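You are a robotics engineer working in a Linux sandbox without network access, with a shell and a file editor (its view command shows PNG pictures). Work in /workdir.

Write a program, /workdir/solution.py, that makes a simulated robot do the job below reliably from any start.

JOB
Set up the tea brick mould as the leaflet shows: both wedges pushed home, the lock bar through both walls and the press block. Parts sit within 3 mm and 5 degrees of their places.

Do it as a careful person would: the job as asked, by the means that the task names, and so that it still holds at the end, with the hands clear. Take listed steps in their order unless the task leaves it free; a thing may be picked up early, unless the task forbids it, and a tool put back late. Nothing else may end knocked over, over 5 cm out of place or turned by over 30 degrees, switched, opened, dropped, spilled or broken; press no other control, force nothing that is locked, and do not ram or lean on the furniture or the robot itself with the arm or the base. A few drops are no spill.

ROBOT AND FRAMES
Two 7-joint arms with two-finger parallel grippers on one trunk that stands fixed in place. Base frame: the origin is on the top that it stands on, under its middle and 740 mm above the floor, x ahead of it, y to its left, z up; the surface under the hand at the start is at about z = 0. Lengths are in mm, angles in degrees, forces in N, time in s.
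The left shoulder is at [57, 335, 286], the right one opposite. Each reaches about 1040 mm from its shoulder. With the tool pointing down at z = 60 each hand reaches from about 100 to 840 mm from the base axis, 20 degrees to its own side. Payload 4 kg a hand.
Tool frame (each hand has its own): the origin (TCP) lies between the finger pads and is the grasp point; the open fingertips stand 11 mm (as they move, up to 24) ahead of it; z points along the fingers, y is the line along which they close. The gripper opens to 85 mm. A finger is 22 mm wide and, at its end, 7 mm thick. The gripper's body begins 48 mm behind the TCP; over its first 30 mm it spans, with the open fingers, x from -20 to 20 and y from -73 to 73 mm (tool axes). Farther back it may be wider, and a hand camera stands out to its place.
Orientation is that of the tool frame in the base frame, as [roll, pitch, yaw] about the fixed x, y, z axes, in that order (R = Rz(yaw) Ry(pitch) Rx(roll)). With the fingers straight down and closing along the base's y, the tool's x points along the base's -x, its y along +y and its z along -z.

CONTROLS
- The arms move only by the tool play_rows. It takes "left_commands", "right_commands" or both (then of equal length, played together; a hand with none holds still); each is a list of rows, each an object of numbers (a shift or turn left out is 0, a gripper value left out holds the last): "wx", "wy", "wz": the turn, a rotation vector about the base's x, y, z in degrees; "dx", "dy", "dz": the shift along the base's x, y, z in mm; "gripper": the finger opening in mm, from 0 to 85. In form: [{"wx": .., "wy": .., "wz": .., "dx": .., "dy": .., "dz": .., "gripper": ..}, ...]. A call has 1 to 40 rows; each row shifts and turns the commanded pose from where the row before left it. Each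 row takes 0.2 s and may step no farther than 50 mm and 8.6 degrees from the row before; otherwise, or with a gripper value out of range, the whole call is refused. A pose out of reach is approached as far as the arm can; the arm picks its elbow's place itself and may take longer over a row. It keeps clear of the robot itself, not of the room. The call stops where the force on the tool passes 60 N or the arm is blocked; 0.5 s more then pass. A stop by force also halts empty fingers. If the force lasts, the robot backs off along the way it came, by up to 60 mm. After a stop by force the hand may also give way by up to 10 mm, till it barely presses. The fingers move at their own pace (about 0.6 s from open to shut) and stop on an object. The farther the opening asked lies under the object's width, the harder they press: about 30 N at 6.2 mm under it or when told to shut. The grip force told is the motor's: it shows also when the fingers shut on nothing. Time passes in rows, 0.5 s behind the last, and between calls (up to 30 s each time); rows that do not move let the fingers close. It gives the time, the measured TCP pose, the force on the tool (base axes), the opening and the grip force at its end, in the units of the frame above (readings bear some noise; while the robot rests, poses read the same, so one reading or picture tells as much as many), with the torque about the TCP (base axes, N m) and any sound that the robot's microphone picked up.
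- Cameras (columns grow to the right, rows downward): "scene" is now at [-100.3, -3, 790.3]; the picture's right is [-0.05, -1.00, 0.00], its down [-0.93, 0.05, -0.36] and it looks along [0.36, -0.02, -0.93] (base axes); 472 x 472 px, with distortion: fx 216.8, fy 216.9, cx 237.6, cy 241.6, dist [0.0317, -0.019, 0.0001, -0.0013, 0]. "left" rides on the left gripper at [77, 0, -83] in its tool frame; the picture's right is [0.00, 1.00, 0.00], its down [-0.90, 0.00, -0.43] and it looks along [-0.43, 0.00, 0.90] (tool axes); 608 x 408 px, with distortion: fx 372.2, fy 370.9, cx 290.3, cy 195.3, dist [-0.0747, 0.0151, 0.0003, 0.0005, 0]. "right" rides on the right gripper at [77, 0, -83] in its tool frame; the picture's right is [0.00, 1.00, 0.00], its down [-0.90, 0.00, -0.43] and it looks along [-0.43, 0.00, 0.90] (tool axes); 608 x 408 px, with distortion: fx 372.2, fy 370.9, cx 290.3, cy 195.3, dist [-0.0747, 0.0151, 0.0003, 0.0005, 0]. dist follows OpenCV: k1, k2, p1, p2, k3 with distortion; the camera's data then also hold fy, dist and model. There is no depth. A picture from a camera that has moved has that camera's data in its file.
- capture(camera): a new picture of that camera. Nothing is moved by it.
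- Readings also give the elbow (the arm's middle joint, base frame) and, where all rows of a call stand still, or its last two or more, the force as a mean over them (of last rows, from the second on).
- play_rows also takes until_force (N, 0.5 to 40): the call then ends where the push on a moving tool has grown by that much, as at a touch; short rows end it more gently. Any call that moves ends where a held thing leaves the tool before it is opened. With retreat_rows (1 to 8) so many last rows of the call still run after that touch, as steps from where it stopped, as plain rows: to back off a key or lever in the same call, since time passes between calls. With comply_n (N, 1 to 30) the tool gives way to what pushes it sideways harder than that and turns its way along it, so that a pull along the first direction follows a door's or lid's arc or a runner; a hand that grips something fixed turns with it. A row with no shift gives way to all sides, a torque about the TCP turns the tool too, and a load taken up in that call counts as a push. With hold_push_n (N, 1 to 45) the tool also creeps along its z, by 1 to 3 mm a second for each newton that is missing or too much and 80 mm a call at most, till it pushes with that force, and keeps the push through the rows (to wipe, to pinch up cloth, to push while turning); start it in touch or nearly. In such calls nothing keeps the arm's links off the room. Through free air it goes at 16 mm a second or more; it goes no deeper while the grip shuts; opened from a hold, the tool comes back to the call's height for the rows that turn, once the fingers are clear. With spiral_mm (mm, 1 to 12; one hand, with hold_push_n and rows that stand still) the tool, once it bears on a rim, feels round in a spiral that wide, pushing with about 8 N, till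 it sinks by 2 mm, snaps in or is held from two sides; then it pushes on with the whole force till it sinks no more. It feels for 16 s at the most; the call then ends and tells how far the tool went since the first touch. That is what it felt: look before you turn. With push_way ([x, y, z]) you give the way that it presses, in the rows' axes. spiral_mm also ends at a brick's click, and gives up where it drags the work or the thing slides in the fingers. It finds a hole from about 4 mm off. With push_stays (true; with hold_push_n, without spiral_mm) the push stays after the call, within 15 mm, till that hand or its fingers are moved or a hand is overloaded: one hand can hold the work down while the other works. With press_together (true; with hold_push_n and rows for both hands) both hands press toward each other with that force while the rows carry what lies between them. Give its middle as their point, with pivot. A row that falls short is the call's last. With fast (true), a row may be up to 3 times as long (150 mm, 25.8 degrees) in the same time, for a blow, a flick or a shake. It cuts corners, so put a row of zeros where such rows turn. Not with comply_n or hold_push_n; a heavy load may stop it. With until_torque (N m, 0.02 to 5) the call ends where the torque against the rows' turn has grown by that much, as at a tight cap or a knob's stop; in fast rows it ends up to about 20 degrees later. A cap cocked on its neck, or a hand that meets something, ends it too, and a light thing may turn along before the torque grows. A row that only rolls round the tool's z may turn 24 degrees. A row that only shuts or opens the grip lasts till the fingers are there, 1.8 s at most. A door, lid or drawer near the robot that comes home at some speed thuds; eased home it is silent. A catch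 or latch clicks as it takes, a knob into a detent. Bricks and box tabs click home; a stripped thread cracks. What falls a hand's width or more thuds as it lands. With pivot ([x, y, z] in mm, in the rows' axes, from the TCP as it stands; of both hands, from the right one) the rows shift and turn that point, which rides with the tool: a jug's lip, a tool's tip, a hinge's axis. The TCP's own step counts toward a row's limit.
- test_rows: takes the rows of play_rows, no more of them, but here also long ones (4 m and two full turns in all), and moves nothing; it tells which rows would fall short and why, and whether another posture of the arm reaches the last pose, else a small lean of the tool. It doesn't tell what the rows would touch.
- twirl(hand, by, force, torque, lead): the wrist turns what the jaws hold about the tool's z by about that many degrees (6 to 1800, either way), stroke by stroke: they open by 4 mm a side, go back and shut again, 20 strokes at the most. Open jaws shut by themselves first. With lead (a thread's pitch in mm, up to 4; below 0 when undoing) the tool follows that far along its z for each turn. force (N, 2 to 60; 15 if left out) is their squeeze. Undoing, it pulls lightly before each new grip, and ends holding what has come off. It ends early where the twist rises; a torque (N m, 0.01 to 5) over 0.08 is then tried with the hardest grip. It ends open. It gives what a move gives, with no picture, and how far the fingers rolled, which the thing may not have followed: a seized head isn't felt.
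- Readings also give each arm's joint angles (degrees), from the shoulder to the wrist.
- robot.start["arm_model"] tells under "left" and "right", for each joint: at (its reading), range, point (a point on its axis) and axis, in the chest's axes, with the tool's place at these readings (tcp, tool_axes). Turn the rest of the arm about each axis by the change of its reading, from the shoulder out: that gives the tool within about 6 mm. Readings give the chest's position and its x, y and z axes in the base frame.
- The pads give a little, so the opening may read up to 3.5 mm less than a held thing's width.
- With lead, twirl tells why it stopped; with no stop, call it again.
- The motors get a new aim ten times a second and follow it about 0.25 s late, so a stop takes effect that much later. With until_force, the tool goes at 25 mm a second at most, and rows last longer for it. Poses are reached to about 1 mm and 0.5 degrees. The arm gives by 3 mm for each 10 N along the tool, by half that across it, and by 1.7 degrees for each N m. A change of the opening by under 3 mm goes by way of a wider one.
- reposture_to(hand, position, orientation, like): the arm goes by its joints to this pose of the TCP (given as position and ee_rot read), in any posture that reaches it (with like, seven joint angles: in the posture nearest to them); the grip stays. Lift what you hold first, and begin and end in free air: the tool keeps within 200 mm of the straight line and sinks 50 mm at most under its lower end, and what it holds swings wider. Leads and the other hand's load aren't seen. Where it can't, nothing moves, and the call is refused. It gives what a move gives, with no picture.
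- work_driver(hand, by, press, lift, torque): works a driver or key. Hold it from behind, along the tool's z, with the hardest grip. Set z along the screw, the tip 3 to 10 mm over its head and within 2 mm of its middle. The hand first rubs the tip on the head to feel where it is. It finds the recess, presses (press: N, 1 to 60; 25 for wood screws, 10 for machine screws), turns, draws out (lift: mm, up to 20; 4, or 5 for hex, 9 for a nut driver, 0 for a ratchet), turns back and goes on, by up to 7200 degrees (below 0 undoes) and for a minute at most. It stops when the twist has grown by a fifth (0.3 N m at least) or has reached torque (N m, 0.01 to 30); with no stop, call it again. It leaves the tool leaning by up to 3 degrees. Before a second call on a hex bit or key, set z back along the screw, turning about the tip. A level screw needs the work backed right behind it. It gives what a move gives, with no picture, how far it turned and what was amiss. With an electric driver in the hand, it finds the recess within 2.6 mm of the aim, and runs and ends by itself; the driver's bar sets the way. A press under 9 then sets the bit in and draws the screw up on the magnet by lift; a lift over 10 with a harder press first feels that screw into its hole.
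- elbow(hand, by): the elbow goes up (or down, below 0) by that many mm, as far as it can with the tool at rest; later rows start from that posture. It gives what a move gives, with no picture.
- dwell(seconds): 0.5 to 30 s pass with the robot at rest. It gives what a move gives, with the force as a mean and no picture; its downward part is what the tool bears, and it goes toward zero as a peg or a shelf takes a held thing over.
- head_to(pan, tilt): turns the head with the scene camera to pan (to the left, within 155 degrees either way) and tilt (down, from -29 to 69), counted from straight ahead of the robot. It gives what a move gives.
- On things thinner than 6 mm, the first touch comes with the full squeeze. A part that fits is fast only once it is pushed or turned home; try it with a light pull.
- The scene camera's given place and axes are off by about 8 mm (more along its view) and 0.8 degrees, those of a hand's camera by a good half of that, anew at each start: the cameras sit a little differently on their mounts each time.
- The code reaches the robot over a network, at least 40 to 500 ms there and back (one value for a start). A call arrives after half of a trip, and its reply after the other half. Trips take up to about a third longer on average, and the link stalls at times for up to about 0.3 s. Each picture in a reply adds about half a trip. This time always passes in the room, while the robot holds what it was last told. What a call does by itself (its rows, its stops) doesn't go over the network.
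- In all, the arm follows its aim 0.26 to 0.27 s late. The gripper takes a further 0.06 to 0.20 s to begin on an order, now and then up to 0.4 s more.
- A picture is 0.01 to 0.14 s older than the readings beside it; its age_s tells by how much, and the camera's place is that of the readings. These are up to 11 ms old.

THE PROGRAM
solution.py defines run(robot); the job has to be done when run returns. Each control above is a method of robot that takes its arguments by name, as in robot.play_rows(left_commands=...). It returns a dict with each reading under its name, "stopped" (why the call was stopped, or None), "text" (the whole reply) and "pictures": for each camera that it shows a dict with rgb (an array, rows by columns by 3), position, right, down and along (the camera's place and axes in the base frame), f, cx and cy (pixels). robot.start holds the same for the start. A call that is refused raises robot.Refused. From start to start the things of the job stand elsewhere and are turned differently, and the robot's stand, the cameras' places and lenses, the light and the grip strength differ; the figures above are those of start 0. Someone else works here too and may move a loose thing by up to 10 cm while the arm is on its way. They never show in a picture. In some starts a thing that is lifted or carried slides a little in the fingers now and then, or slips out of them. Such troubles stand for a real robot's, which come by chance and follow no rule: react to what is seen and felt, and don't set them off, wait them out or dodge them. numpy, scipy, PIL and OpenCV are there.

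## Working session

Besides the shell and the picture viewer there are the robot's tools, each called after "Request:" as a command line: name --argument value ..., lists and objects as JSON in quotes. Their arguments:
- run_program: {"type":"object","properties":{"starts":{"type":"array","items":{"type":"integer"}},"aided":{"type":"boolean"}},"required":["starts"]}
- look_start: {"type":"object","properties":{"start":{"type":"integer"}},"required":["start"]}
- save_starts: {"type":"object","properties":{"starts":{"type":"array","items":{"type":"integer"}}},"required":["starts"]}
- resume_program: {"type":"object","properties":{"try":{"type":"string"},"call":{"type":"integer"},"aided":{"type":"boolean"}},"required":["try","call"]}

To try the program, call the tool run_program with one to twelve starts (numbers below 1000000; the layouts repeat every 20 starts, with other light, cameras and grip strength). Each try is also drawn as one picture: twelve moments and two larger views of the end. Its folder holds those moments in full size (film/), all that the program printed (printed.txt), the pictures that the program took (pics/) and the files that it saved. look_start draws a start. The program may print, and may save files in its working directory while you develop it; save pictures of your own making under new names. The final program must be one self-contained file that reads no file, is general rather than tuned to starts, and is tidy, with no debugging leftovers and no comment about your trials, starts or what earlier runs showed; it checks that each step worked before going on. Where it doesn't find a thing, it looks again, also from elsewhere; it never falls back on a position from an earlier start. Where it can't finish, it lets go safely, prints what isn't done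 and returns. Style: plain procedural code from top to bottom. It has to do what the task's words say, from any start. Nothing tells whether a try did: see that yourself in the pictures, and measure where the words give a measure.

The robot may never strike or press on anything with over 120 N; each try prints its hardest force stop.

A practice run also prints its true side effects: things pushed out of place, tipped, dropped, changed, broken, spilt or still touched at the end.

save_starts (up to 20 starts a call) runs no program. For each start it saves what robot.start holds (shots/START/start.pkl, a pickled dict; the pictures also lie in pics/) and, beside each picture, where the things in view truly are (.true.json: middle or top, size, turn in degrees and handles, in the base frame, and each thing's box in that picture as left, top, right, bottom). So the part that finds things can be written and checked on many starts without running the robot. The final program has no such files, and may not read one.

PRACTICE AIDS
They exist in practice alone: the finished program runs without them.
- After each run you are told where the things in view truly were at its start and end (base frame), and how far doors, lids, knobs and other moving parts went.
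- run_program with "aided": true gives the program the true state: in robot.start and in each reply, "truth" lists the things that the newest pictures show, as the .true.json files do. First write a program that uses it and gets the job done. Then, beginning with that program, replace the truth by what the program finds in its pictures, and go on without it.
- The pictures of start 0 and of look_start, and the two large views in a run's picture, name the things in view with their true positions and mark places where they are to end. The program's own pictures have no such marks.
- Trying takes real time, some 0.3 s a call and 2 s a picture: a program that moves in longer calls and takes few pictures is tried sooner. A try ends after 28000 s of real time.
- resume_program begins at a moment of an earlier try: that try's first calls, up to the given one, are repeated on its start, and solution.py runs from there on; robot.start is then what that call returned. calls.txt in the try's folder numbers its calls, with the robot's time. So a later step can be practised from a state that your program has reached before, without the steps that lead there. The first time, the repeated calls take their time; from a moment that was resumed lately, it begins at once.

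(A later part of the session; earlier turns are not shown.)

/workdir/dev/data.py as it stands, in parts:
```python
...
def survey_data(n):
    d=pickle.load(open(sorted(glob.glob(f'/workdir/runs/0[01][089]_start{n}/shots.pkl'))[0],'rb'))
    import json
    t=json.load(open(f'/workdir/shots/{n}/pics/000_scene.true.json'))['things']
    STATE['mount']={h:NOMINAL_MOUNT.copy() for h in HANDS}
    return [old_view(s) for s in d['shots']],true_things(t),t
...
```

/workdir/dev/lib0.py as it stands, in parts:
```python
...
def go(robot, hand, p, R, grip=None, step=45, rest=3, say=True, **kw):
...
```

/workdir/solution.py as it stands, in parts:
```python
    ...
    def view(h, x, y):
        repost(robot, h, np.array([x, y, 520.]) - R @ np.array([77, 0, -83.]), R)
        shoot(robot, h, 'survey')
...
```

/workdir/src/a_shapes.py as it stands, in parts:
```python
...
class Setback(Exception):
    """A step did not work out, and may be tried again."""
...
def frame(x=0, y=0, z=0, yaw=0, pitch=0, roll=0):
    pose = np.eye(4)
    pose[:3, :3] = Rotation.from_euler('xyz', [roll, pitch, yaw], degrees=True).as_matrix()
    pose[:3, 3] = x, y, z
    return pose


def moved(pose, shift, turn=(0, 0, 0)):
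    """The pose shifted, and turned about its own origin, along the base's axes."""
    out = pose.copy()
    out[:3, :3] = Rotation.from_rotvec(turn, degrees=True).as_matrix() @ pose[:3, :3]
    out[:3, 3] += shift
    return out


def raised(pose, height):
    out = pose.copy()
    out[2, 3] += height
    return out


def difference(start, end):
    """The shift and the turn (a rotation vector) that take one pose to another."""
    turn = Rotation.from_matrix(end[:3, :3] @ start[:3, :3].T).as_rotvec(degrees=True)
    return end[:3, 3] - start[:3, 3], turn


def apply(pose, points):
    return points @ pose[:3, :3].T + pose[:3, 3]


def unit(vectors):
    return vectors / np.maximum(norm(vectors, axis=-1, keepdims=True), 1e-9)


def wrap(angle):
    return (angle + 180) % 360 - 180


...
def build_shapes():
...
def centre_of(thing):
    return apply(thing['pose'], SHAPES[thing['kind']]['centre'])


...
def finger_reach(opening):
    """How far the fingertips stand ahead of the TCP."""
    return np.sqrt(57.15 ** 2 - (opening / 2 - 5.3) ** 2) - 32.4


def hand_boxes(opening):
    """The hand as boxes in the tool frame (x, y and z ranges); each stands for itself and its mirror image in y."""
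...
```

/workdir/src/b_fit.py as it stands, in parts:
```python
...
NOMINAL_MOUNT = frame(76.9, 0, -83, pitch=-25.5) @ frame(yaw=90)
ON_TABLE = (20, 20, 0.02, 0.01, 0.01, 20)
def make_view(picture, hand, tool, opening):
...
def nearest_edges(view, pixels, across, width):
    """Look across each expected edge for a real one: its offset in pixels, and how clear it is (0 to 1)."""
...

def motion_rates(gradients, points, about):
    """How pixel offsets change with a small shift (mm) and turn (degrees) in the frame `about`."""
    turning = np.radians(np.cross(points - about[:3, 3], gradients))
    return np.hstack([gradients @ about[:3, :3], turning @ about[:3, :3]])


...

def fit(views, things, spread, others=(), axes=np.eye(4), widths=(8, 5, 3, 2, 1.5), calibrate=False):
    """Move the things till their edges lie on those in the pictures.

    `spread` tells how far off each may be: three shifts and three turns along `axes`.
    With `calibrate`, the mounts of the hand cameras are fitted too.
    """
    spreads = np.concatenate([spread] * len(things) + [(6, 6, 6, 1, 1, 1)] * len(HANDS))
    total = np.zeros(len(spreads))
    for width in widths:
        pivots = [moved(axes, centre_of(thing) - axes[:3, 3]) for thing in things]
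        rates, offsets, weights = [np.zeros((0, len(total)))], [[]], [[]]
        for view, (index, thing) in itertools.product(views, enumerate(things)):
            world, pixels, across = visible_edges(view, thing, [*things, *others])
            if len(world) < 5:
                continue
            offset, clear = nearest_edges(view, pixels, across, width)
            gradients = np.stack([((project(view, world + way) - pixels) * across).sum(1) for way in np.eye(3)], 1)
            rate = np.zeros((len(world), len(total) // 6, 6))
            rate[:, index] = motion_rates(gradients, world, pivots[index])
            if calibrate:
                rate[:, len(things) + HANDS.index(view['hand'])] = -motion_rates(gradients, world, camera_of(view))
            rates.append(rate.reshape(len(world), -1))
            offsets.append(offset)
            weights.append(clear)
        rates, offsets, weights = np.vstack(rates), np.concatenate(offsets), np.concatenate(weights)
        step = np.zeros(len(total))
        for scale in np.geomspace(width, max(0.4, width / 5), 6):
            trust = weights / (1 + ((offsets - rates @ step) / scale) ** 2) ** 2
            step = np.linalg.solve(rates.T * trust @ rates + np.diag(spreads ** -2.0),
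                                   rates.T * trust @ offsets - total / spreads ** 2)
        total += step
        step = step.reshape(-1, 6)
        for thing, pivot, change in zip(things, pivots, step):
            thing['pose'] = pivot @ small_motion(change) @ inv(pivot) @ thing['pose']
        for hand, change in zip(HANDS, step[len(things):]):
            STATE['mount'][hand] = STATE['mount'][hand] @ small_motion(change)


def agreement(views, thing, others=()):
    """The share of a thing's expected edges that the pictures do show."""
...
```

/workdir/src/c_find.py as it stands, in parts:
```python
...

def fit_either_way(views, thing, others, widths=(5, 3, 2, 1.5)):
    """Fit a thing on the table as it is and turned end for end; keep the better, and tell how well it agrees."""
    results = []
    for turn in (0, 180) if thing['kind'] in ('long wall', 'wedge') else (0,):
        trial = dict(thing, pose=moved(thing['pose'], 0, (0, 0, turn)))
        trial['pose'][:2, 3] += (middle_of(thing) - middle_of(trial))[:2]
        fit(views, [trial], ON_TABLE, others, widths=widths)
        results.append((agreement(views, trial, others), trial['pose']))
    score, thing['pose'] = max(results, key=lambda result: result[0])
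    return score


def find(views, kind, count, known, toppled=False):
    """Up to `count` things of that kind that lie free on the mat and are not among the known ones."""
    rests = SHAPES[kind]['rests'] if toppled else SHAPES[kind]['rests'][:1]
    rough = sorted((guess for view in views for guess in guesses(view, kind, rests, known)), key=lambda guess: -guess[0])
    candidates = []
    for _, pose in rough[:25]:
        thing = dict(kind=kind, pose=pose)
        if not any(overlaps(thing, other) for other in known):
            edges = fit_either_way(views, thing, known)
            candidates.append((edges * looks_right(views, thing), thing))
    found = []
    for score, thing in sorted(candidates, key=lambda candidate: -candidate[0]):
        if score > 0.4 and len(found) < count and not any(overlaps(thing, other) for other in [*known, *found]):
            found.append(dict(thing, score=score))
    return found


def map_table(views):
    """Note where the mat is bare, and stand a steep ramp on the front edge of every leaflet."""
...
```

View /workdir/pics/m0.png

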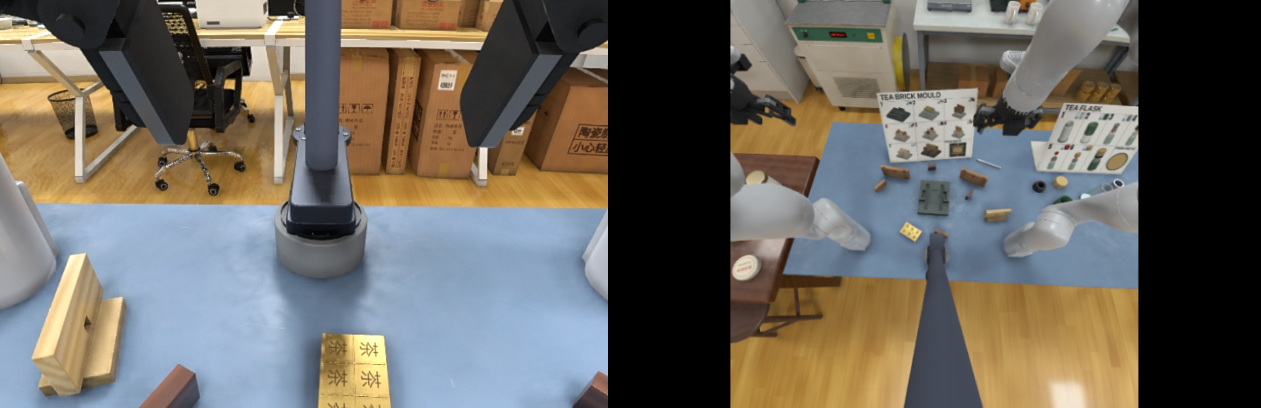

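View /workdir/runs/009_start4/film.png

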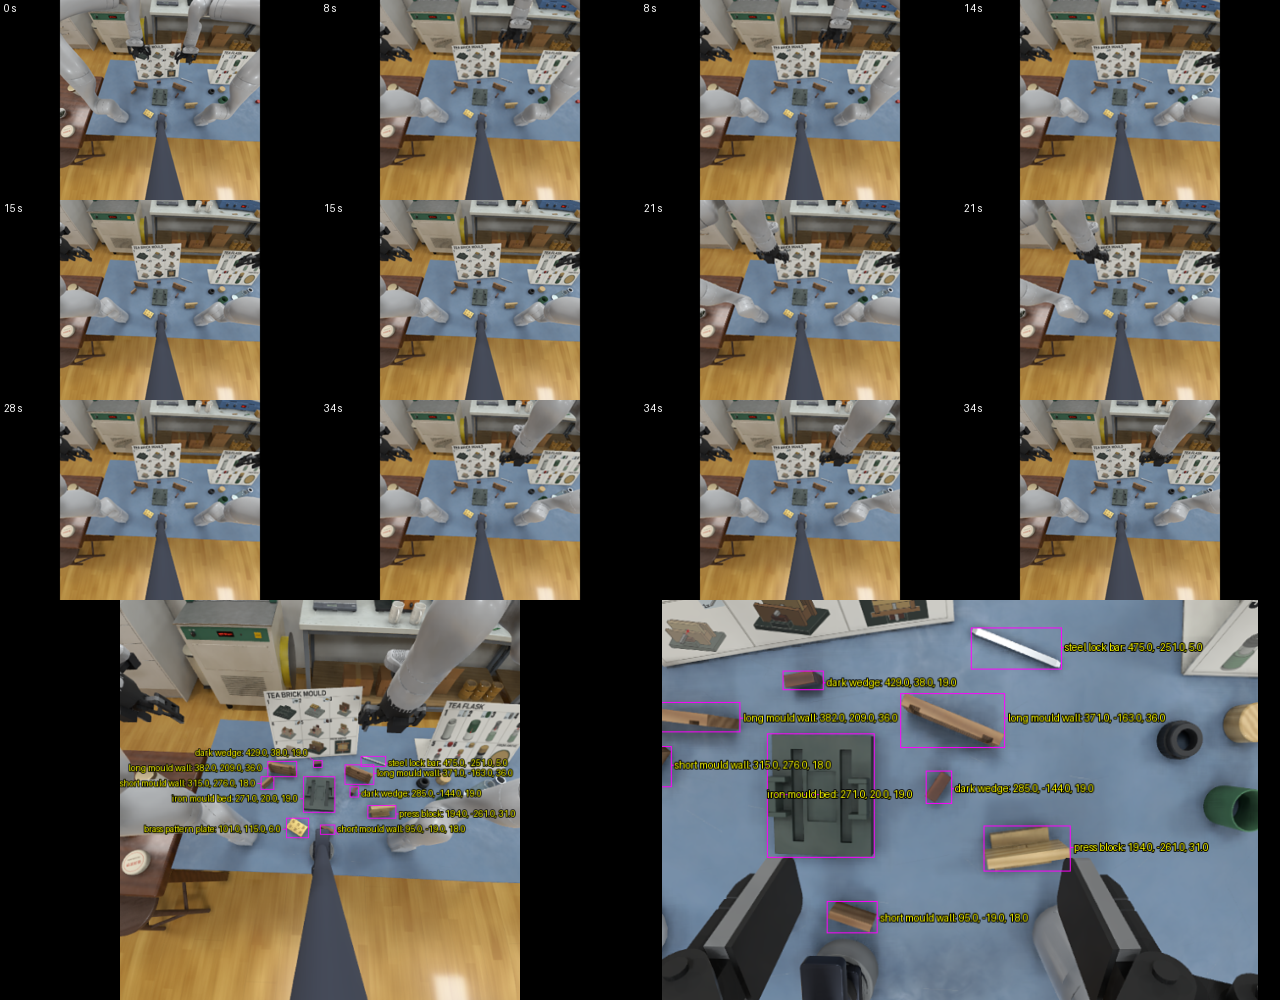

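```bash
cd /workdir && python - <<'E'
p='/workdir/src/b_fit.py'; s=open(p).read()
s=s.replace('''def motion_rates(''','''def best_shift(view, pixels, across, reach):
    """The shift of up to `reach` pixels that lays most of the expected edges on real ones."""
    if 'slopes' not in view:
        down, right = np.gradient(cv2.GaussianBlur(view['image'], (0, 0), 1), axis=(0, 1))
        view['slopes'] = np.stack([right, down], -1) / view['faint']
    steps = np.arange(-reach, reach + 1, 2)
    shifts = np.stack(np.meshgrid(steps, steps), -1).reshape(-1, 2)
    some = slice(None, None, len(pixels) // 200 + 1)
    u, v = np.clip(pixels[some] + shifts[:, None] + 0.5, 0, np.array(view['image'].shape[1::-1]) - 1).astype(int).T
    slope = norm((view['slopes'][v, u] * across[some, None, None]).sum(3), axis=2)
    return shifts[np.argmax(np.tanh(slope / 3).mean(0) * (1 - 0.15 * norm(shifts, axis=1) / reach))]


def motion_rates(''')
s=s.replace("widths=(8, 5, 3, 2, 1.5), calibrate=False):","widths=(5, 3, 2, 1.5), reach=0, calibrate=False):")
s=s.replace('''    With `calibrate`, the mounts''','''    `reach` is how many pixels away they are first sought. With `calibrate`, the mounts''')
s=s.replace('''            offset, clear = nearest_edges(view, pixels, across, width)
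            gradients''','''            shift = best_shift(view, pixels, across, reach) if reach else np.zeros(2)
            offset, clear = nearest_edges(view, pixels + shift, across, width)
            gradients''')
s=s.replace("offsets.append(offset)","offsets.append(offset + across @ shift)")
s=s.replace("np.geomspace(width, max(0.4, width / 5), 6)","np.geomspace(width + reach, max(0.4, width / 5), 6)")
s=s.replace("        total += step\n","        total, reach = total + step, 0\n")
open(p,'w').write(s)
p='/workdir/src/c_find.py'; s=open(p).read()
s=s.replace("def fit_either_way(views, thing, others, widths=(5, 3, 2, 1.5)):","def fit_either_way(views, thing, others, reach=0):")
s=s.replace("others, widths=widths)","others, reach=reach)")
s=s.replace("def find(views, kind, count, known, toppled=False):","def find(views, kind, count, known, toppled=False, least=0.58):")
s=s.replace("score > 0.4 and","score > least and")
open(p,'w').write(s)
E
cat > src/d_arm.py <<'E'
# ---------------------------------------------------------------- reach and clearance

SHOULDERS = {'left': np.array([60, 330, 285.8]), 'right': np.array([60, -330, 285.8])}
SIDE = {'left': 1, 'right': -1}
UPPER_ARM, FOREARM, WRIST_TO_TCP = 420.8, 314.4, 309.4
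DOWN = frame(roll=180)
HAND_MARGINS = np.array([0, 0, 0, 1, 2, 3, 5, 3, 3])


def wrist_of(hand, pose):
    return pose[:3, 3] - WRIST_TO_TCP * pose[:3, 2] - SHOULDERS[hand]


def joints_for(hand, pose):
    """The joint angles that reach the pose with the elbow straight up; a stretched or folded arm if out of reach."""
    wrist = wrist_of(hand, pose)
    span = np.clip(norm(wrist), 110, UPPER_ARM + FOREARM - 0.01)
    bend = np.arccos((span ** 2 - UPPER_ARM ** 2 - FOREARM ** 2) / (2 * UPPER_ARM * FOREARM))
    swing = np.arctan2(wrist[1], wrist[0])
    lean = np.arccos(wrist[2] / norm(wrist)) - np.arctan2(FOREARM * np.sin(bend), UPPER_ARM + FOREARM * np.cos(bend))
    rest = frame(yaw=np.degrees(swing), pitch=np.degrees(lean + bend))[:3, :3].T @ pose[:3, :3] * [-1, -1, 1]
    sign = 1 if rest[0, 2] >= 0 else -1
    roll = np.arctan2(sign * rest[1, 2], sign * rest[0, 2])
    twist = np.arctan2(rest[1, 0] - rest[0, 1], rest[0, 0] + rest[1, 1]) - roll
    side = SIDE[hand]
    return wrap(np.degrees([-side * swing, lean, 0, bend, side * roll, sign * np.arccos(np.clip(rest[2, 2], -1, 1)), side * twist]))


def leeway(hand, pose):
    """Degrees left to the nearest joint limit; below zero where the arm should not go."""
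    joints = joints_for(hand, pose)
    return min(joints[3] - 14, 2 * (141 - joints[3]), 112 - abs(joints[5]),
               168 - abs(joints[6]), 168 - abs(wrap(joints[4] + joints[6])), 150 - abs(joints[0]))


def column(foot, head, radius):
    ring = radius * np.array([(np.cos(angle), np.sin(angle), 0) for angle in np.arange(16) * np.pi / 8])
    return (np.linspace(foot, head, int(norm(np.subtract(head, foot)) / 15) + 2)[:, None] + ring).reshape(-1, 3)


def obstacles(hand, without=()):
    """Surface points of all that the hand must keep clear of, and the margin that each asks for."""
    side = -SIDE[hand]
    robot = np.vstack([column((0, 0, 0), (0, 0, 110), 50), column((0, 0, 110), (-130, 0, 790), 22),
                       column((60, 330, 0), (60, 330, 340), 46), column((60, -330, 0), (60, -330, 340), 46),
                       column((60, 330 * side, 286), (155, 510 * side, 650), 50)])
    groups = [(robot, 20), (STATE['leaflets'], 6)]
    for thing in STATE['things']:
        if not any(thing is other for other in without):
            groups.append((apply(thing['pose'], SHAPES[thing['kind']]['surface']), 1.2 if thing.get('placed') else 4))
    return np.vstack([points for points, _ in groups]), np.concatenate([[margin] * len(points) for points, margin in groups])


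def box_clearance(boxes, extra, pose, around):
    """The least room left between boxes at a pose and the obstacles or the table, after their margins."""
    points, margins = around
    low, high = boxes[:, ::2], boxes[:, 1::2]
    local = apply(inv(pose), points)
    local[:, 1] = abs(local[:, 1])
    near = ((local > low.min(0) - 50) & (local < high.max(0) + 50)).all(1)
    gaps = norm(np.maximum(np.maximum(low[:, None] - local[near], local[near] - high[:, None]), 0), axis=2)
    up = pose[2, :3] * (1, -np.sign(pose[2, 1]), 1)
    heights = pose[2, 3] + np.minimum(low * up, high * up).sum(1) - TABLE - 1.2
    return min((gaps - margins[near] - extra[:, None]).min(initial=30), (heights - extra).min())


def clearance(pose, opening, around):
    return box_clearance(hand_boxes(opening), HAND_MARGINS, pose, around)


def load_clearance(kind, pose, around):
    corners = SHAPES[kind]['corners']
    bounds = np.stack([corners.min(0), corners.max(0)], 1).reshape(1, 6)
    return box_clearance(bounds, np.zeros(1), pose, around)


# ---------------------------------------------------------------- moving

def command(control, **arguments):
    STATE['reply'] = getattr(STATE['robot'], control)(**arguments)
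    return STATE['reply']


def reading(hand, name):
    return STATE['reply'][f'{hand}_{name}']


def tool_of(hand):
    roll, pitch, yaw = reading(hand, 'ee_rot')
    return frame(*reading(hand, 'position'), yaw, pitch, roll)


def look(hand):
    picture = STATE['robot'].capture(camera=hand)['pictures'][hand]
    return make_view(picture, hand, tool_of(hand), reading(hand, 'opening'))


def rows_between(start, end, pace):
    shift, turn = difference(start, end)
    count = int(max(norm(shift) / pace, norm(turn) / 7.5)) + 1
    return [dict(zip(('dx', 'dy', 'dz', 'wx', 'wy', 'wz'), map(float, np.r_[shift, turn] / count)))] * count


def play(hand, rows, **options):
    """Play rows; tell why they were stopped, if they were. Keeps track of what the hand holds."""
    stopped = None
    while rows and not stopped:
        stopped = command('play_rows', **{hand + '_commands': rows[:40]}, **options)['stopped']
        rows = rows[40:]
    load = STATE['load'].get(hand)
    if load:
        load['thing']['pose'] = tool_of(hand) @ load['in_hand']
        if reading(hand, 'opening') < load['width'] - 5:
            del STATE['load'][hand]
            raise Setback(f"the {load['thing']['kind']} slipped out of the fingers")
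    return stopped


def pause(count, **row):
    return [dict(row, dx=0)] * count


def line_to(hand, pose, pace=20, **options):
    return play(hand, rows_between(tool_of(hand), pose, pace) + pause(2), **options)


def set_fingers(hand, opening):
    play(hand, pause(3, gripper=float(opening)))


def settle(hand, pose, within=0.35):
    """Correct the hand's pose till it is close enough; tell how far off it stays."""
    for _ in range(6):
        shift, turn = difference(tool_of(hand), pose)
        error = max(norm(shift[:2]), abs(shift[2]) / 2, norm(turn))
        if error < within:
            break
        line_to(hand, pose, 5)
    return error


def sweep(hand, start, end, bulge):
    """Poses from start to end that swing around the shoulder, so that no joint runs through its limit."""
    ends = []
    for pose in (start, end):
        wrist = wrist_of(hand, pose)
        bearing = np.degrees(np.arctan2(wrist[1], wrist[0]))
        local = (frame(yaw=-bearing) @ pose)[:3, :3]
        lean = Rotation.align_vectors([local[:, 2]], [[0, 0, -1]])[0]
        across = lean.inv().apply(local[:, 0])
        ends.append([bearing, norm(wrist[:2]), pose[2, 3], np.degrees(np.arctan2(across[1], across[0])),
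                     *lean.as_rotvec(degrees=True)])
    change = abs(np.subtract(*ends))
    count = int(max(norm(start[:3, 3] - end[:3, 3]) + 2 * abs(bulge), 5 * (change[0] + change[3] + norm(change[4:]))) / 30) + 2
    poses = []
    for share, (bearing, radius, height, twist, *lean) in zip(np.linspace(0, 1, count), np.linspace(*ends, count)):
        pose = frame(yaw=bearing) @ moved(frame(radius, yaw=twist) @ DOWN, 0, lean)
        pose[:3, 3] += SHOULDERS[hand] + WRIST_TO_TCP * pose[:3, 2] + (bulge * np.sin(np.pi * share), 0, 0)
        pose[2, 3] = height
        poses.append(pose)
    return poses


def route(hand, start, end, opening, load=None):
    """A free way from start to end: up, across and down. None if there is none."""
    around = obstacles(hand, [load['thing']] if load else [])

    def room(pose):
        gap = clearance(pose, opening, around)
        return min(gap, load_clearance(load['thing']['kind'], pose @ load['in_hand'], around)) if load else gap

    lowest = 0 if norm(start[:2, 3] - end[:2, 3]) < 100 else 130
    for needed, height, bulge in itertools.product((15, 4), (lowest, 170, 220, 280, 340, 400), (0, -80, 80)):
        first, last = (raised(pose, max(0, height - pose[2, 3])) for pose in (start, end))
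        poses = sweep(hand, first, last, bulge)
        least = min(0, leeway(hand, start), leeway(hand, end)) - 1
        if all(leeway(hand, pose) > least for pose in poses) and all(room(pose) > needed for pose in poses):
            return [start, *poses, end]
    return None


def travel(hand, end, opening=None):
    """Take the hand, with what it holds, to a pose in free air."""
    load = STATE['load'].get(hand)
    poses = route(hand, tool_of(hand), end, max(reading(hand, 'opening'), opening or 0), load)
    if poses is None:
        raise Setback(f'no free way for the {hand} hand')
    rows = [row for pair in zip(poses, poses[1:]) for row in rows_between(*pair, 45)]
    if opening is not None:
        rows = [dict(row, gripper=float(opening)) for row in rows]
    if play(hand, rows + pause(3)) or settle(hand, end, 2) > 5:
        raise Setback(f'the {hand} hand was held up on its way')


def take_posture(hand, pose):
    """Go to a high pose by the joints, with the elbow straight up."""
    angles = Rotation.from_matrix(pose[:3, :3]).as_euler('xyz', degrees=True)
    command('reposture_to', hand=hand, position=pose[:3, 3].tolist(), orientation=angles.tolist(),
            like=joints_for(hand, pose).tolist())


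def parking_pose(hand):
    return frame(300, 760 * SIDE[hand], 380, 60 * SIDE[hand]) @ DOWN


def make_way_for(hand):
    other = HANDS[hand == 'left']
    if norm(difference(tool_of(other), parking_pose(other))[0]) > 30:
        travel(other, parking_pose(other))


E
cat > src/e_survey.py <<'E'
# ---------------------------------------------------------------- looking around

WANTED = {'bed': 1, 'press block': 1, 'long wall': 2, 'plate': 1, 'short wall': 2, 'wedge': 2, 'lock bar': 1}
SURVEYS = ([(330, 450), (330, 150)], [(450, 120), (450, 400), (280, 680)], [(230, 30), (380, 580), (400, 280)])


def things_of(kind, placed=None):
    return [thing for thing in STATE['things'] if thing['kind'] == kind and placed in (None, bool(thing.get('placed')))]


def overhead_pose(x, y):
    """The tool pose from which the hand's camera looks almost straight down from high above that spot."""
    return frame(x, y, 520, pitch=-20) @ DOWN @ frame(*-NOMINAL_MOUNT[:3, 3])


def survey(spots):
    views = []
    for hand in HANDS:
        make_way_for(hand)
        for x, y in spots:
            travel(hand, overhead_pose(x, y * SIDE[hand]), 85)
            views.append(look(hand))
    return views


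def viewpoints(hand, target, count):
    """Up to `count` reachable tool poses that see the target from close by and from different sides."""
    around = obstacles(hand)
    options = []
    for distance, pitch, yaw in itertools.product((240, 320, 420), (0, -20, 15, -40), range(0, 360, 15)):
        camera = frame(*target, yaw, pitch) @ DOWN @ moved(NOMINAL_MOUNT, -NOMINAL_MOUNT[:3, 3]) @ frame(z=-distance)
        pose = camera @ inv(NOMINAL_MOUNT)
        if leeway(hand, pose) > 4 and clearance(pose, 85, around) > 25:
            options.append((distance / 4 + abs(pitch), yaw, pose))
    chosen = []
    while options and len(chosen) < count:
        chosen.append(min(options, key=lambda option: option[0] - min([abs(wrap(option[1] - other[1])) for other in chosen] + [120])))
        options = [option for option in options if abs(wrap(option[1] - chosen[-1][1])) > 25]
    return sorted((pose for _, _, pose in chosen), key=lambda pose: joints_for(hand, pose)[6])


def find_bed(views):
    """The cameras may not agree with each other yet, so the bed is sought in each picture alone."""
    beds = [bed for view in views for bed in find([view], 'bed', 1, [], least=0.45)]
    return max(beds, key=lambda bed: bed['score'], default=None)


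def calibrate(bed, views):
    """Find how the hand cameras sit on their mounts, by looking at the bed from several sides."""
    fit(views, [bed], ON_TABLE, reach=14, calibrate=True)
    close = []
    for hand in HANDS[::-1]:
        make_way_for(hand)
        for pose in viewpoints(hand, centre_of(bed), 4):
            travel(hand, pose, 85)
            close.append(look(hand))
            fit(views + close, [bed], ON_TABLE, reach=30, calibrate=True)
    return close


def find_missing(views, toppled):
    """Add the things that these pictures show to the known ones; tell whether all are known now."""
    for kind, count in WANTED.items():
        missing = count - len(things_of(kind))
        if missing:
            STATE['things'] += find(views, kind, missing, STATE['things'], toppled)
    return len(STATE['things']) == sum(WANTED.values())


def first_look():
    for hand in HANDS:
        line_to(hand, raised(tool_of(hand), 400 - tool_of(hand)[2, 3]), 40)
    for hand in HANDS:
        take_posture(hand, overhead_pose(330, 450 * SIDE[hand]))
    views = survey(SURVEYS[0])
    map_table(views)
    bed = find_bed(views)
    STATE['things'] = [dict(bed, placed=True)]
    close = calibrate(STATE['things'][0], views)
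    done = find_missing(views, False)
    for spots in SURVEYS[1:]:
        if not done:
            views += survey(spots)
            done = find_missing(views, False)
    fit(views + close, STATE['things'], ON_TABLE, widths=(3, 2, 1.5), calibrate=True)
    map_table(views)


E
cat > src/f_plan.py <<'E'
# ---------------------------------------------------------------- choosing a grip

# Ways to hold each kind of part: the axis along which the fingers close, its width there, and spots for the pads.
HOLDS = {'plate': [(1, 52.4, [(x, 0, 7) for x in (0, -20, 20)])],
         'long wall': [(1, 14.8, [(x, 0, 54) for x in (0, -24, 24)])],
         'short wall': [(1, 11.9, [(x, 0, 25) for x in (0, -8, 8)])],
         'wedge': [(0, 39.8, [(0, y, 30) for y in (4, 6, 8)])],
         'press block': [(1, 13.7, [(x, 0, 48) for x in (0, -20, 20)])],
         'lock bar': [(1, 9.9, [(x, 0, 5) for x in (-20, 20)])]}
# Where each kind of part sits on the bed, on one side or at one end; the other is half a turn away.
SEATS = {'plate': frame(z=14.6), 'long wall': frame(0, 34.5, 9.5), 'short wall': frame(48.2, 0, 18.1, 90),
         'wedge': frame(0, 50.4, 17.6), 'press block': frame(z=40.4), 'lock bar': frame(z=61.7, yaw=90)}
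SYMMETRIC = ('plate', 'short wall', 'press block', 'lock bar')
BAR_RUN = 120


def the_bed():
    return things_of('bed')[0]


def open_seats(kind):
    """Poses on the bed, in its frame, that a part of this kind may still take."""
    seats = [frame(yaw=turn) @ SEATS[kind] for turn in (0, 180)]
    if kind == 'short wall':
        seats += [seat @ frame(yaw=180) for seat in seats]
    taken = [thing['seat'][:2, 3] for thing in things_of(kind, True)]
    return [seat for seat in seats if all(norm(seat[:2, 3] - place) > 5 for place in taken)]


def grips(thing):
    """Tool poses, in the part's frame, that come at it from above; each with the part's width there and a cost."""
    centre = SHAPES[thing['kind']]['centre']
    for axis, width, spots in HOLDS[thing['kind']]:
        closing = np.eye(3)[axis]
        downward = -thing['pose'][2, :3]
        if abs(downward @ closing) > 0.5:
            continue
        downward = unit(downward - closing * (downward @ closing))
        for spot, sign, lean in itertools.product(spots, (1, -1), range(-50, 51, 10)):
            grip = frame(*spot)
            grip[:3, :3] = np.transpose([np.cross(sign * closing, downward), sign * closing, downward])
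            lever = norm(np.cross(spot - centre, downward))
            yield grip @ frame(pitch=lean, z=0) @ frame(z=-finger_reach(width)), width, abs(lean) / 10 + lever / 15


def rise_over(thing, pose):
    """How far the hand must rise from a grip for the fingertips to be well above the part."""
    top = apply(thing['pose'], SHAPES[thing['kind']]['corners'])[:, 2].max()
    return max(top + 22, 60) - apply(pose, np.array([0, 0, 24]))[2]


def way_in(kind, seat_pose, grip):
    """Poses that the tool goes through as it brings a part to its seat, from the outside in."""
    if kind == 'lock bar':
        outward = np.sign(grip[0, 3] + grip[0, 2] * 20)
        return [seat_pose @ frame(outward * run) @ grip for run in (BAR_RUN, 80, 38)]
    top = {'plate': 45, 'long wall': 60}.get(kind, 90)
    return [raised(seat_pose @ grip, rise) for rise in (top, 25, 10, 0)]


def plans(thing, goals):
    """Ways to bring a part to one of the goals in a single grip, the best first."""
    options = []
    for (grip, width, cost), hand in itertools.product(list(grips(thing)), HANDS):
        pose = thing['pose'] @ grip
        slack = min(leeway(hand, pose), leeway(hand, raised(pose, rise_over(thing, pose))))
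        for goal in goals if slack > 0 else ():
            least = min(slack, *(leeway(hand, pose) for pose in way_in(thing['kind'], goal['pose'], grip)))
            if least > 0:
                options.append((cost + max(0, 20 - least) / 5, dict(goal, hand=hand, grip=grip, width=width, thing=thing)))
    around = {hand: obstacles(hand, [thing]) for hand in HANDS}
    itself = SHAPES[thing['kind']]['surface'], np.zeros(len(SHAPES[thing['kind']]['surface']))
    for cost, plan in sorted(options, key=lambda option: option[0]):
        for depth in (10, 6, 3, 0, -2):
            grip = plan['grip'] @ frame(z=depth)
            pose, width, near = thing['pose'] @ grip, plan['width'], around[plan['hand']]
            checks = [(pose, width), (raised(pose, 0.7), width + 16), (raised(pose, 25), width + 16)]
            checks += [(pose, width + 7) for pose in way_in(thing['kind'], plan['pose'], grip)[::-1]]
            if all(clearance(pose, min(opening, 85), near) > 0 for pose, opening in checks):
                yield dict(plan, grip=grip, cost=cost)
                break


E
cat > dev/t4.py <<'E'
exec(open('/workdir/dev/data.py').read())
F=pickle.load(open('dev/survey_fit.pkl','rb'))
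for n in map(int,sys.argv[1:]):
    views,_,t=survey_data(n); STATE['mount'],things=F[n]
    map_table(views); STATE['things']=things; things[0]['placed']=True
    line=''; t0=time.time()
    for kind in ['plate','long wall','long wall','short wall','short wall','wedge','wedge','press block','lock bar']:
        x=things_of(kind,False)[0]
        goals=[dict(seat=s,pose=the_bed()['pose']@s) for s in open_seats(kind)]
        p=next(plans(x,goals),None)
        if p is None: line+=f' {kind[:2]}:NONE'; p=goals[0]
        else:
            g=p['grip']; a=x['pose']@g; b=way_in(kind,p['pose'],g)[0]
            r=route(p['hand'],raised(a,rise_over(x,a)+25),b,p['width'],dict(thing=x,in_hand=inv(g)))
            line+=f" {kind[:2]}:{p['hand'][0]} {p['cost']:.1f} t{np.degrees(np.arccos(-g[2,2])):.0f} z{apply(g,np.array([0,0,finger_reach(p['width'])]))[2]:.0f}"+(' NOROUTE' if r is None else f' h{max(q[2,3] for q in r):.0f}')
        x.update(pose=p['pose'],seat=p['seat'],placed=True)
    print(n,round(time.time()-t0),line,[len(viewpoints(h,centre_of(things[0]),4)) for h in HANDS],flush=True)
E
export OMP_NUM_THREADS=1 OPENBLAS_NUM_THREADS=1
(python dev/t4.py 0 1 2 3 4 5 6 7 8 9 > /tmp/a.txt &  python dev/t4.py 10 11 12 13 14 15 16 17 18 19 > /tmp/b.txt; wait); cat /tmp/a.txt /tmp/b.txt
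```

```text
0 3  pl:r 0.0 t0 z4 h130 lo:r 0.0 t0 z44 h143 lo:r 0.0 t0 z44 h143 sh:NONE sh:l 0.0 t0 z15 h148 we:r 0.3 t0 z30 h160 we:NONE pr:l 0.9 t0 z38 h193 lo:r 1.3 t0 z2 h130 [4, 4]
1 3  pl:r 0.0 t0 z4 h130 lo:l 0.0 t0 z44 h143 lo:l 0.0 t0 z44 h143 sh:r 0.5 t0 z15 h280 sh:l 0.0 t0 z15 h148 we:r 0.4 t0 z30 h160 we:l 0.3 t0 z30 h160 pr:l 0.0 t0 z38 h193 lo:NONE [4, 4]
2 2  pl:r 0.0 t0 z4 h130 lo:r 0.0 t0 z44 h143 lo:r 0.0 t0 z44 h143 sh:l 0.0 t0 z15 h148 sh:r 4.4 t20 z22 h153 we:l 0.3 t0 z30 h160 we:NONE pr:l 0.0 t0 z38 h340 lo:l 1.3 t0 z2 h170 [4, 4]
3 3  pl:l 5.7 t30 z7 h130 lo:l 3.5 t30 z45 h139 lo:l 4.9 t40 z46 h170 sh:l 3.5 t20 z22 h153 sh:l 4.9 t20 z22 h170 we:l 2.7 t10 z27 h157 we:NONE pr:r 2.0 t20 z39 h192 lo:l 2.8 t10 z5 h170 [4, 4]
4 2  pl:r 0.0 t0 z4 h130 lo:l 0.0 t0 z44 h143 lo:l 0.0 t0 z44 h170 sh:r 0.0 t0 z15 h148 sh:NONE we:l 0.3 t0 z30 h160 we:l 0.3 t0 z30 h160 pr:l 0.0 t0 z38 h193 lo:r 1.3 t0 z2 h170 [4, 4]
5 1  pl:r 0.0 t0 z4 h130 lo:l 0.0 t0 z44 h143 lo:r 0.0 t0 z44 h143 sh:l 0.0 t0 z15 h148 sh:l 0.0 t0 z15 h148 we:l 0.3 t0 z30 h160 we:l 0.3 t0 z30 h160 pr:r 2.0 t20 z39 h192 lo:l 1.3 t0 z2 h170 [4, 4]
6 1  pl:r 0.7 t0 z4 h130 lo:l 0.0 t0 z44 h143 lo:l 0.0 t0 z44 h143 sh:r 0.0 t0 z15 h148 sh:r 1.0 t10 z15 h147 we:r 0.4 t0 z30 h160 we:NONE pr:l 0.0 t0 z38 h193 lo:l 1.3 t0 z2 h130 [4, 4]
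7 1  pl:r 1.0 t10 z4 h280 lo:r 0.0 t0 z44 h143 lo:l 0.0 t0 z44 h143 sh:r 0.0 t0 z15 h148 sh:r 0.0 t0 z15 h148 we:r 0.4 t0 z30 h160 we:l 1.3 t0 z30 h160 pr:r 5.0 t30 z39 NOROUTE lo:l 1.3 t0 z5 h170 [4, 4]
8 1  pl:r 0.0 t0 z4 h130 lo:r 0.0 t0 z44 h143 lo:l 0.0 t0 z44 h143 sh:r 0.0 t0 z15 h148 sh:l 0.0 t0 z15 h148 we:l 0.3 t0 z30 h160 we:NONE pr:l 0.0 t0 z38 h193 lo:l 1.3 t0 z2 h280 [4, 4]
9 1  pl:r 0.0 t0 z4 h130 lo:l 0.0 t0 z44 h143 lo:r 0.0 t0 z44 h170 sh:r 0.0 t0 z15 h148 sh:r 0.0 t0 z15 h148 we:l 1.6 t0 z30 h160 we:l 0.3 t0 z30 h160 pr:l 0.0 t0 z38 h193 lo:l 1.3 t0 z2 h170 [4, 4]
10 1  pl:r 0.0 t0 z4 h340 lo:l 1.0 t0 z44 h143 lo:r 0.0 t0 z44 h170 sh:r 0.0 t0 z15 h148 sh:l 0.6 t0 z15 h148 we:r 0.3 t0 z30 h160 we:r 0.6 t0 z30 h160 pr:l 1.0 t10 z38 h193 lo:l 1.3 t0 z2 h130 [4, 4]
11 2  pl:r 0.0 t0 z4 h130 lo:l 0.0 t0 z44 h143 lo:l 0.0 t0 z44 h143 sh:l 0.0 t0 z15 h148 sh:r 0.0 t0 z15 h148 we:l 2.3 t20 z27 h156 we:r 0.3 t0 z30 h160 pr:l 0.0 t0 z38 h193 lo:NONE [4, 4]
12 1  pl:r 0.0 t0 z4 h130 lo:l 0.0 t0 z44 h143 lo:l 0.0 t0 z44 h170 sh:r 1.3 t10 z15 h147 sh:r 0.0 t0 z15 h148 we:r 0.4 t0 z30 h160 we:l 0.8 t0 z30 h160 pr:l 1.0 t10 z38 h193 lo:l 1.3 t0 z2 h130 [4, 4]
13 3  pl:r 0.0 t0 z4 h130 lo:l 0.0 t0 z44 h143 lo:l 0.0 t0 z44 h143 sh:l 0.0 t0 z15 h148 sh:l 0.0 t0 z15 h148 we:r 0.4 t0 z30 h160 we:l 0.3 t0 z30 h160 pr:l 0.0 t0 z38 h193 lo:NONE [4, 4]
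14 1  pl:l 0.0 t0 z4 h130 lo:l 0.0 t0 z44 h143 lo:r 0.0 t0 z44 h143 sh:r 0.0 t0 z15 h148 sh:l 0.0 t0 z15 h148 we:r 0.3 t0 z30 h160 we:r 1.7 t0 z30 h160 pr:l 1.0 t10 z38 h280 lo:r 1.3 t0 z2 h130 [4, 4]
15 2  pl:r 0.0 t0 z4 h130 lo:l 0.0 t0 z44 h143 lo:l 0.0 t0 z44 h170 sh:r 0.0 t0 z15 h148 sh:r 0.0 t0 z15 h148 we:r 0.4 t0 z30 h160 we:r 2.4 t20 z27 h156 pr:l 0.0 t0 z38 h193 lo:NONE [4, 4]
16 1  pl:r 0.0 t0 z4 h130 lo:l 0.0 t0 z44 h143 lo:r 0.0 t0 z44 h170 sh:l 0.0 t0 z15 h148 sh:l 0.0 t0 z15 h148 we:r 1.3 t10 z27 h157 we:l 0.3 t0 z30 h160 pr:l 1.0 t10 z38 h193 lo:l 1.3 t0 z2 h130 [4, 4]
17 2  pl:r 0.0 t0 z4 h130 lo:l 0.0 t0 z44 h143 lo:r 0.0 t0 z44 h170 sh:l 0.0 t0 z15 h148 sh:l 4.8 t10 z25 h157 we:r 0.4 t0 z30 h160 we:NONE pr:l 0.0 t0 z38 h193 lo:l 1.3 t0 z2 h130 [4, 4]
18 4  pl:r 0.0 t0 z4 h130 lo:l 0.0 t0 z44 h143 lo:l 0.0 t0 z44 h170 sh:NONE sh:l 0.0 t0 z15 h280 we:l 2.3 t10 z27 h157 we:l 0.3 t0 z30 h160 pr:l 5.3 t40 z46 NOROUTE lo:r 1.3 t0 z2 h170 [4, 4]
19 1  pl:r 1.0 t10 z4 h400 lo:l 0.0 t0 z44 h143 lo:l 0.0 t0 z44 h170 sh:l 1.0 t10 z15 h147 sh:l 0.4 t0 z15 h148 we:r 0.3 t0 z30 h160 we:l 0.9 t0 z30 h160 pr:l 0.0 t0 z38 h193 lo:r 1.3 t0 z2 h170 [4, 4]
```

```bash
cd /workdir && python - <<'E'
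p='/workdir/src/f_plan.py'; s=open(p).read()
a=s.index('def plans(')
s=s[:a]+'''def plans(thing, goals):
    """Ways to bring a part to one of the goals in a single grip, the best first."""
    options = []
    for (grip, width, cost), hand in itertools.product(list(grips(thing)), HANDS):
        pose = thing['pose'] @ grip
        slack = min(leeway(hand, pose), leeway(hand, raised(pose, rise_over(thing, pose))))
        for goal in goals if slack > 0 else ():
            least = min(slack, *(leeway(hand, pose) for pose in way_in(thing['kind'], goal['pose'], grip)))
            for depth in (10, 6, 3, 0, -2) if least > 0 else ():
                options.append(dict(goal, hand=hand, grip=grip @ frame(z=depth), width=width, thing=thing,
                                    cost=cost + max(0, 20 - least) / 5 - depth / 6))
    around = {hand: obstacles(hand, [thing]) for hand in HANDS}
    for plan in sorted(options, key=lambda option: option['cost']):
        pose, width = thing['pose'] @ plan['grip'], plan['width']
        checks = [(pose, width), (raised(pose, 0.7), width + 16), (raised(pose, 25), width + 16)]
        checks += [(pose, width + 7) for pose in way_in(thing['kind'], plan['pose'], plan['grip'])[::-1]]
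        if all(clearance(pose, min(opening, 85), around[plan['hand']]) > 0 for pose, opening in checks):
            yield plan


'''
open(p,'w').write(s)
E
cat > src/g_steps.py <<'E'
# ---------------------------------------------------------------- picking and seating

IN_HAND = (4, 0.4, 4, 0.3, 4, 0.5)
IN_SEAT = (0.5, 0.5, 0.1, 0.3, 0.1, 0.4)
# Heights over the seat at which a part first meets a narrow gap, the highest first.
ENTRIES = {'plate': (3,), 'long wall': (8,), 'short wall': (63.5,), 'wedge': (20,), 'press block': (41, 13.5)}


def pick(plan):
    hand, thing, width = plan['hand'], plan['thing'], plan['width']
    planned = thing['pose']
    make_way_for(hand)
    travel(hand, raised(planned @ plan['grip'], rise_over(thing, planned @ plan['grip'])), min(width + 16, 85))
    if fit_either_way([look(hand)], thing, STATE['things'], reach=24) < 0.5:
        raise Setback(f"the {thing['kind']} is not where it was")
    if max(map(norm, difference(planned, thing['pose']))) > 6:
        return False
    pose = thing['pose'] @ plan['grip']
    settle(hand, raised(pose, tool_of(hand)[2, 3] - pose[2, 3]), 1)
    if line_to(hand, raised(pose, 3), 5, until_force=6):
        raise Setback(f"the fingers met something on their way to the {thing['kind']}")
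    settle(hand, pose, 0.8)
    set_fingers(hand, 0)
    if not -4.5 < reading(hand, 'opening') - width < 1.5:
        raise Setback(f"the fingers did not close on the {thing['kind']}")
    STATE['load'][hand] = dict(thing=thing, width=width, in_hand=inv(tool_of(hand)) @ thing['pose'])
    line_to(hand, raised(pose, 45), 10)
    check_load(hand, look(hand))
    return True


def check_load(hand, view):
    """Measure how the part sits in the fingers."""
    load = STATE['load'][hand]
    fit([view], [load['thing']], IN_HAND, axes=view['tool'], reach=16)
    load['in_hand'] = inv(view['tool']) @ load['thing']['pose']
    return agreement([view], load['thing'])


def check_mould(view):
    """Measure where the bed and the parts in it are."""
    bed, before = the_bed(), the_bed()['pose']
    parts = [thing for thing in STATE['things'] if thing.get('placed') and thing is not bed]
    fit([view], [bed], (2, 2, 0.02, 0.01, 0.01, 1), STATE['things'], widths=(4, 2, 1.5))
    for part in parts:
        part['pose'] = bed['pose'] @ inv(before) @ part['pose']
    fit([view], parts, IN_SEAT, STATE['things'], axes=bed['pose'], widths=(3, 2, 1.5))
    return agreement([view], bed, STATE['things'])


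def on_bed(thing, point):
    return apply(inv(the_bed()['pose']) @ thing['pose'], np.array(point, float))


def aim(kind, seat):
    """The seat, in the base frame, adjusted to where the parts around it really are."""
    seat = seat.copy()
    walls = sorted(things_of('long wall', True), key=lambda wall: on_bed(wall, (0, 0, 0))[1])
    if kind == 'short wall':
        near, far = (max((on_bed(wall, (x, -2.5, 72)) for x in (-48.2, 48.2)), key=lambda end: end[0] * seat[0, 3]) for wall in walls)
        seat = moved(seat, 0, (0, 0, np.degrees(np.arctan2(near[0] - far[0], far[1] - near[1]))))
        seat[:2, 3] = (near + far)[:2] / 2
    elif kind == 'wedge':
        face = on_bed(walls[int(seat[1, 3] > 0)], (0, 7.4, 35))[1]
        seat[1, 3] = face + np.sign(face) * 8.5
    elif kind == 'press block':
        seat[0, 3] = np.mean([on_bed(wall, (0, 0, 36))[0] for wall in things_of('short wall', True)])
        seat[1, 3] = np.mean([on_bed(wall, (0, 0, 72))[1] for wall in walls])
    elif kind == 'lock bar':
        near, far = (on_bed(wall, (0, 0, 57.15)) for wall in walls)
        seat = moved(seat, 0, (0, 0, np.degrees(np.arctan2(near[0] - far[0], far[1] - near[1]))))
        seat[:, 3] = *(near + far) / 2 - (0, 0, 4.95), 1
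    return the_bed()['pose'] @ seat


def take_aim(hand, seat):
    """Look at the mould and the held part; give the tool pose that has the part in its seat."""
    view = look(hand)
    load = STATE['load'][hand]
    if check_load(hand, view) < 0.3 or check_mould(view) < 0.4:
        raise Setback(f"the {load['thing']['kind']} or the bed is not as expected")
    return aim(load['thing']['kind'], seat) @ inv(load['in_hand'])


def lower_into_seat(plan):
    hand, kind = plan['hand'], plan['thing']['kind']
    travel(hand, way_in(kind, plan['pose'], inv(STATE['load'][hand]['in_hand']))[0])
    goal = take_aim(hand, plan['seat'])
    outward = plan['pose'][:3, 1] * (1.5 if kind == 'wedge' else 0)
    settle(hand, moved(raised(goal, tool_of(hand)[2, 3] - goal[2, 3]), outward), 0.6)
    for entry in ENTRIES[kind]:
        line_to(hand, moved(raised(goal, entry + 3), outward), 4, until_force=5)
        for attempt in range(8):
            goal = take_aim(hand, plan['seat'])
            settle(hand, raised(goal, entry + 2))
            line_to(hand, raised(goal, entry - 4), 1, until_force=4)
            if tool_of(hand)[2, 3] - goal[2, 3] < entry - 1.8:
                break
            line_to(hand, raised(tool_of(hand), 3), 1.5)
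        else:
            raise Setback(f'the {kind} does not go in')
    line_to(hand, raised(goal, 3), 4, until_force=8)
    line_to(hand, raised(goal, -4), 1, until_force=6)
    return goal


def let_go(hand, rise):
    load = STATE['load'].pop(hand)
    set_fingers(hand, min(load['width'] + 7, 85))
    line_to(hand, raised(tool_of(hand), rise), 5)


def seat_part(kind):
    while True:
        goals = [dict(seat=seat, pose=the_bed()['pose'] @ seat) for seat in open_seats(kind)]
        plan = min((plan for thing in things_of(kind, False) for plan in itertools.islice(plans(thing, goals), 1)), key=lambda plan: plan['cost'])
        if pick(plan):
            break
    hand, thing = plan['hand'], plan['thing']
    if kind == 'lock bar':
        return
    lower_into_seat(plan)
    let_go(hand, 60)
    thing.update(placed=True, seat=plan['seat'])
    check_mould(look(hand))


def run(robot):
    build_shapes()
    STATE.update(robot=robot, reply=robot.start, things=[], load={}, leaflets=np.zeros((0, 3)),
                 mount={hand: NOMINAL_MOUNT for hand in HANDS})
    first_look()
    for kind in ('plate', 'long wall', 'long wall', 'short wall', 'short wall', 'wedge', 'wedge', 'press block', 'lock bar'):
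        seat_part(kind)
E
cat > dev/debug.py <<'E'


# ======== development only ========
import pickle, time, traceback, copy, functools
np.set_printoptions(precision=2, suppress=True, linewidth=200)
_LOG = open('log.txt', 'w'); _VIEWS = []; _N = [0]
def log(*a): print(f"[{_N[0]} {STATE['reply']['time']:.0f}s]", *a, file=_LOG, flush=True)
def _six(T): return np.r_[T[:3, 3], Rotation.from_matrix(T[:3, :3]).as_euler('xyz', degrees=True)]
class _Robot:
    def __init__(self, robot): self.r = robot; self.start = robot.start; self.Refused = robot.Refused
    def __getattr__(self, name):
        def f(**kw):
            out = getattr(self.r, name)(**kw); _N[0] += 1
            if name == 'capture':
                _VIEWS.append(dict(n=_N[0], pic=out['pictures'][kw['camera']], hand=kw['camera'], tool=tool_of(kw['camera']), opening=reading(kw['camera'], 'opening'), truth=out.get('truth')))
                STATE['truth'] = out.get('truth')
            elif name != 'test_rows':
                h = kw.get('hand') or ('left' if 'left_commands' in kw else 'right')
                snd = [v for k, v in out.items() if 'sound' in k and v]
                if out['stopped'] or snd or 'short' in out['text'].replace('short mould', ''): log('   !!', name, out['stopped'], snd, out[h + '_wrist_force'], out['text'][:200].replace('\n', ' | '))
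            return out
        return f
def _trace(name, show):
    fn = globals()[name]
    def g(*a, **k):
        try: r = fn(*a, **k)
        except Setback as e:
            log(name, 'SETBACK', e); raise
        s = show(r, *a, **k)
        if s: log(name, s)
        return r
    globals()[name] = g
def _snap():
    if _VIEWS: _VIEWS[-1].update(things=[dict(kind=t['kind'], pose=t['pose'].copy(), placed=t.get('placed')) for t in STATE['things']], mount=dict(STATE['mount']))
    return ''
def _err(h, pose): return np.concatenate(difference(pose, tool_of(h)))
def _onbed(t): return _six(inv(the_bed()['pose']) @ t['pose'])
_trace('line_to', lambda r, h, pose, *a, **k: f"{a} {k} err {_err(h, pose)} F {reading(h, 'wrist_force')} op {reading(h, 'opening')}")
_trace('travel', lambda r, h, pose, *a, **k: f"{h} {_six(pose)} q {reading(h, 'joint angles')} dq {np.round(np.array(reading(h, 'joint angles')) - joints_for(h, pose))}")
_trace('set_fingers', lambda r, h, o: f"{o} -> {reading(h, 'opening')} grip {reading(h, 'grip_force')} F {reading(h, 'wrist_force')}")
_trace('check_load', lambda r, h, *a: f"{r:.2f} in_hand {_six(STATE['load'][h]['in_hand'])}" + _snap())
_trace('check_mould', lambda r, *a: f"{r:.2f} bed {_six(the_bed()['pose'])[[0, 1, 5]]} " + ' '.join(f"{t['kind'][:2]}{_onbed(t)}" for t in STATE['things'][1:] if t.get('placed')) + _snap())
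_trace('first_look', lambda r: '\n'.join(f"{t['kind']} {_six(t['pose'])} {t['score']:.2f}" for t in STATE['things']) + str([np.concatenate(difference(NOMINAL_MOUNT, STATE['mount'][h])) for h in HANDS]))
_trace('pick', lambda r, p: f"{r} {p['thing']['kind']} {p['hand']} grip {_six(p['grip'])} cost {p['cost']:.1f}")
_trace('fit_either_way', lambda r, v, t, o, reach=0: reach and f"{t['kind']} {r:.2f} {_six(t['pose'])}" + _snap())
_run = run
def run(robot):
    t0 = time.time()
    try: _run(_Robot(robot))
    except Exception:
        traceback.print_exc(file=_LOG); print('CRASH', traceback.format_exc()[-300:])
    log('real time', time.time() - t0); _LOG.close()
    pickle.dump(dict(views=_VIEWS, state={k: v for k, v in STATE.items() if k not in ('robot', 'reply')}), open('views.pkl', 'wb'))
E
cat > build.py <<'E'
import glob,sys
s=''.join(open(f).read() for f in sorted(glob.glob('/workdir/src/*.py')))
for extra in sys.argv[1:]: s+=open(f'/workdir/dev/{extra}.py').read()
open('/workdir/solution.py','w').write(s); compile(s,'solution.py','exec'); print(len(s.splitlines()),'lines')
E
python build.py debug
```

```text
1076 lines
```

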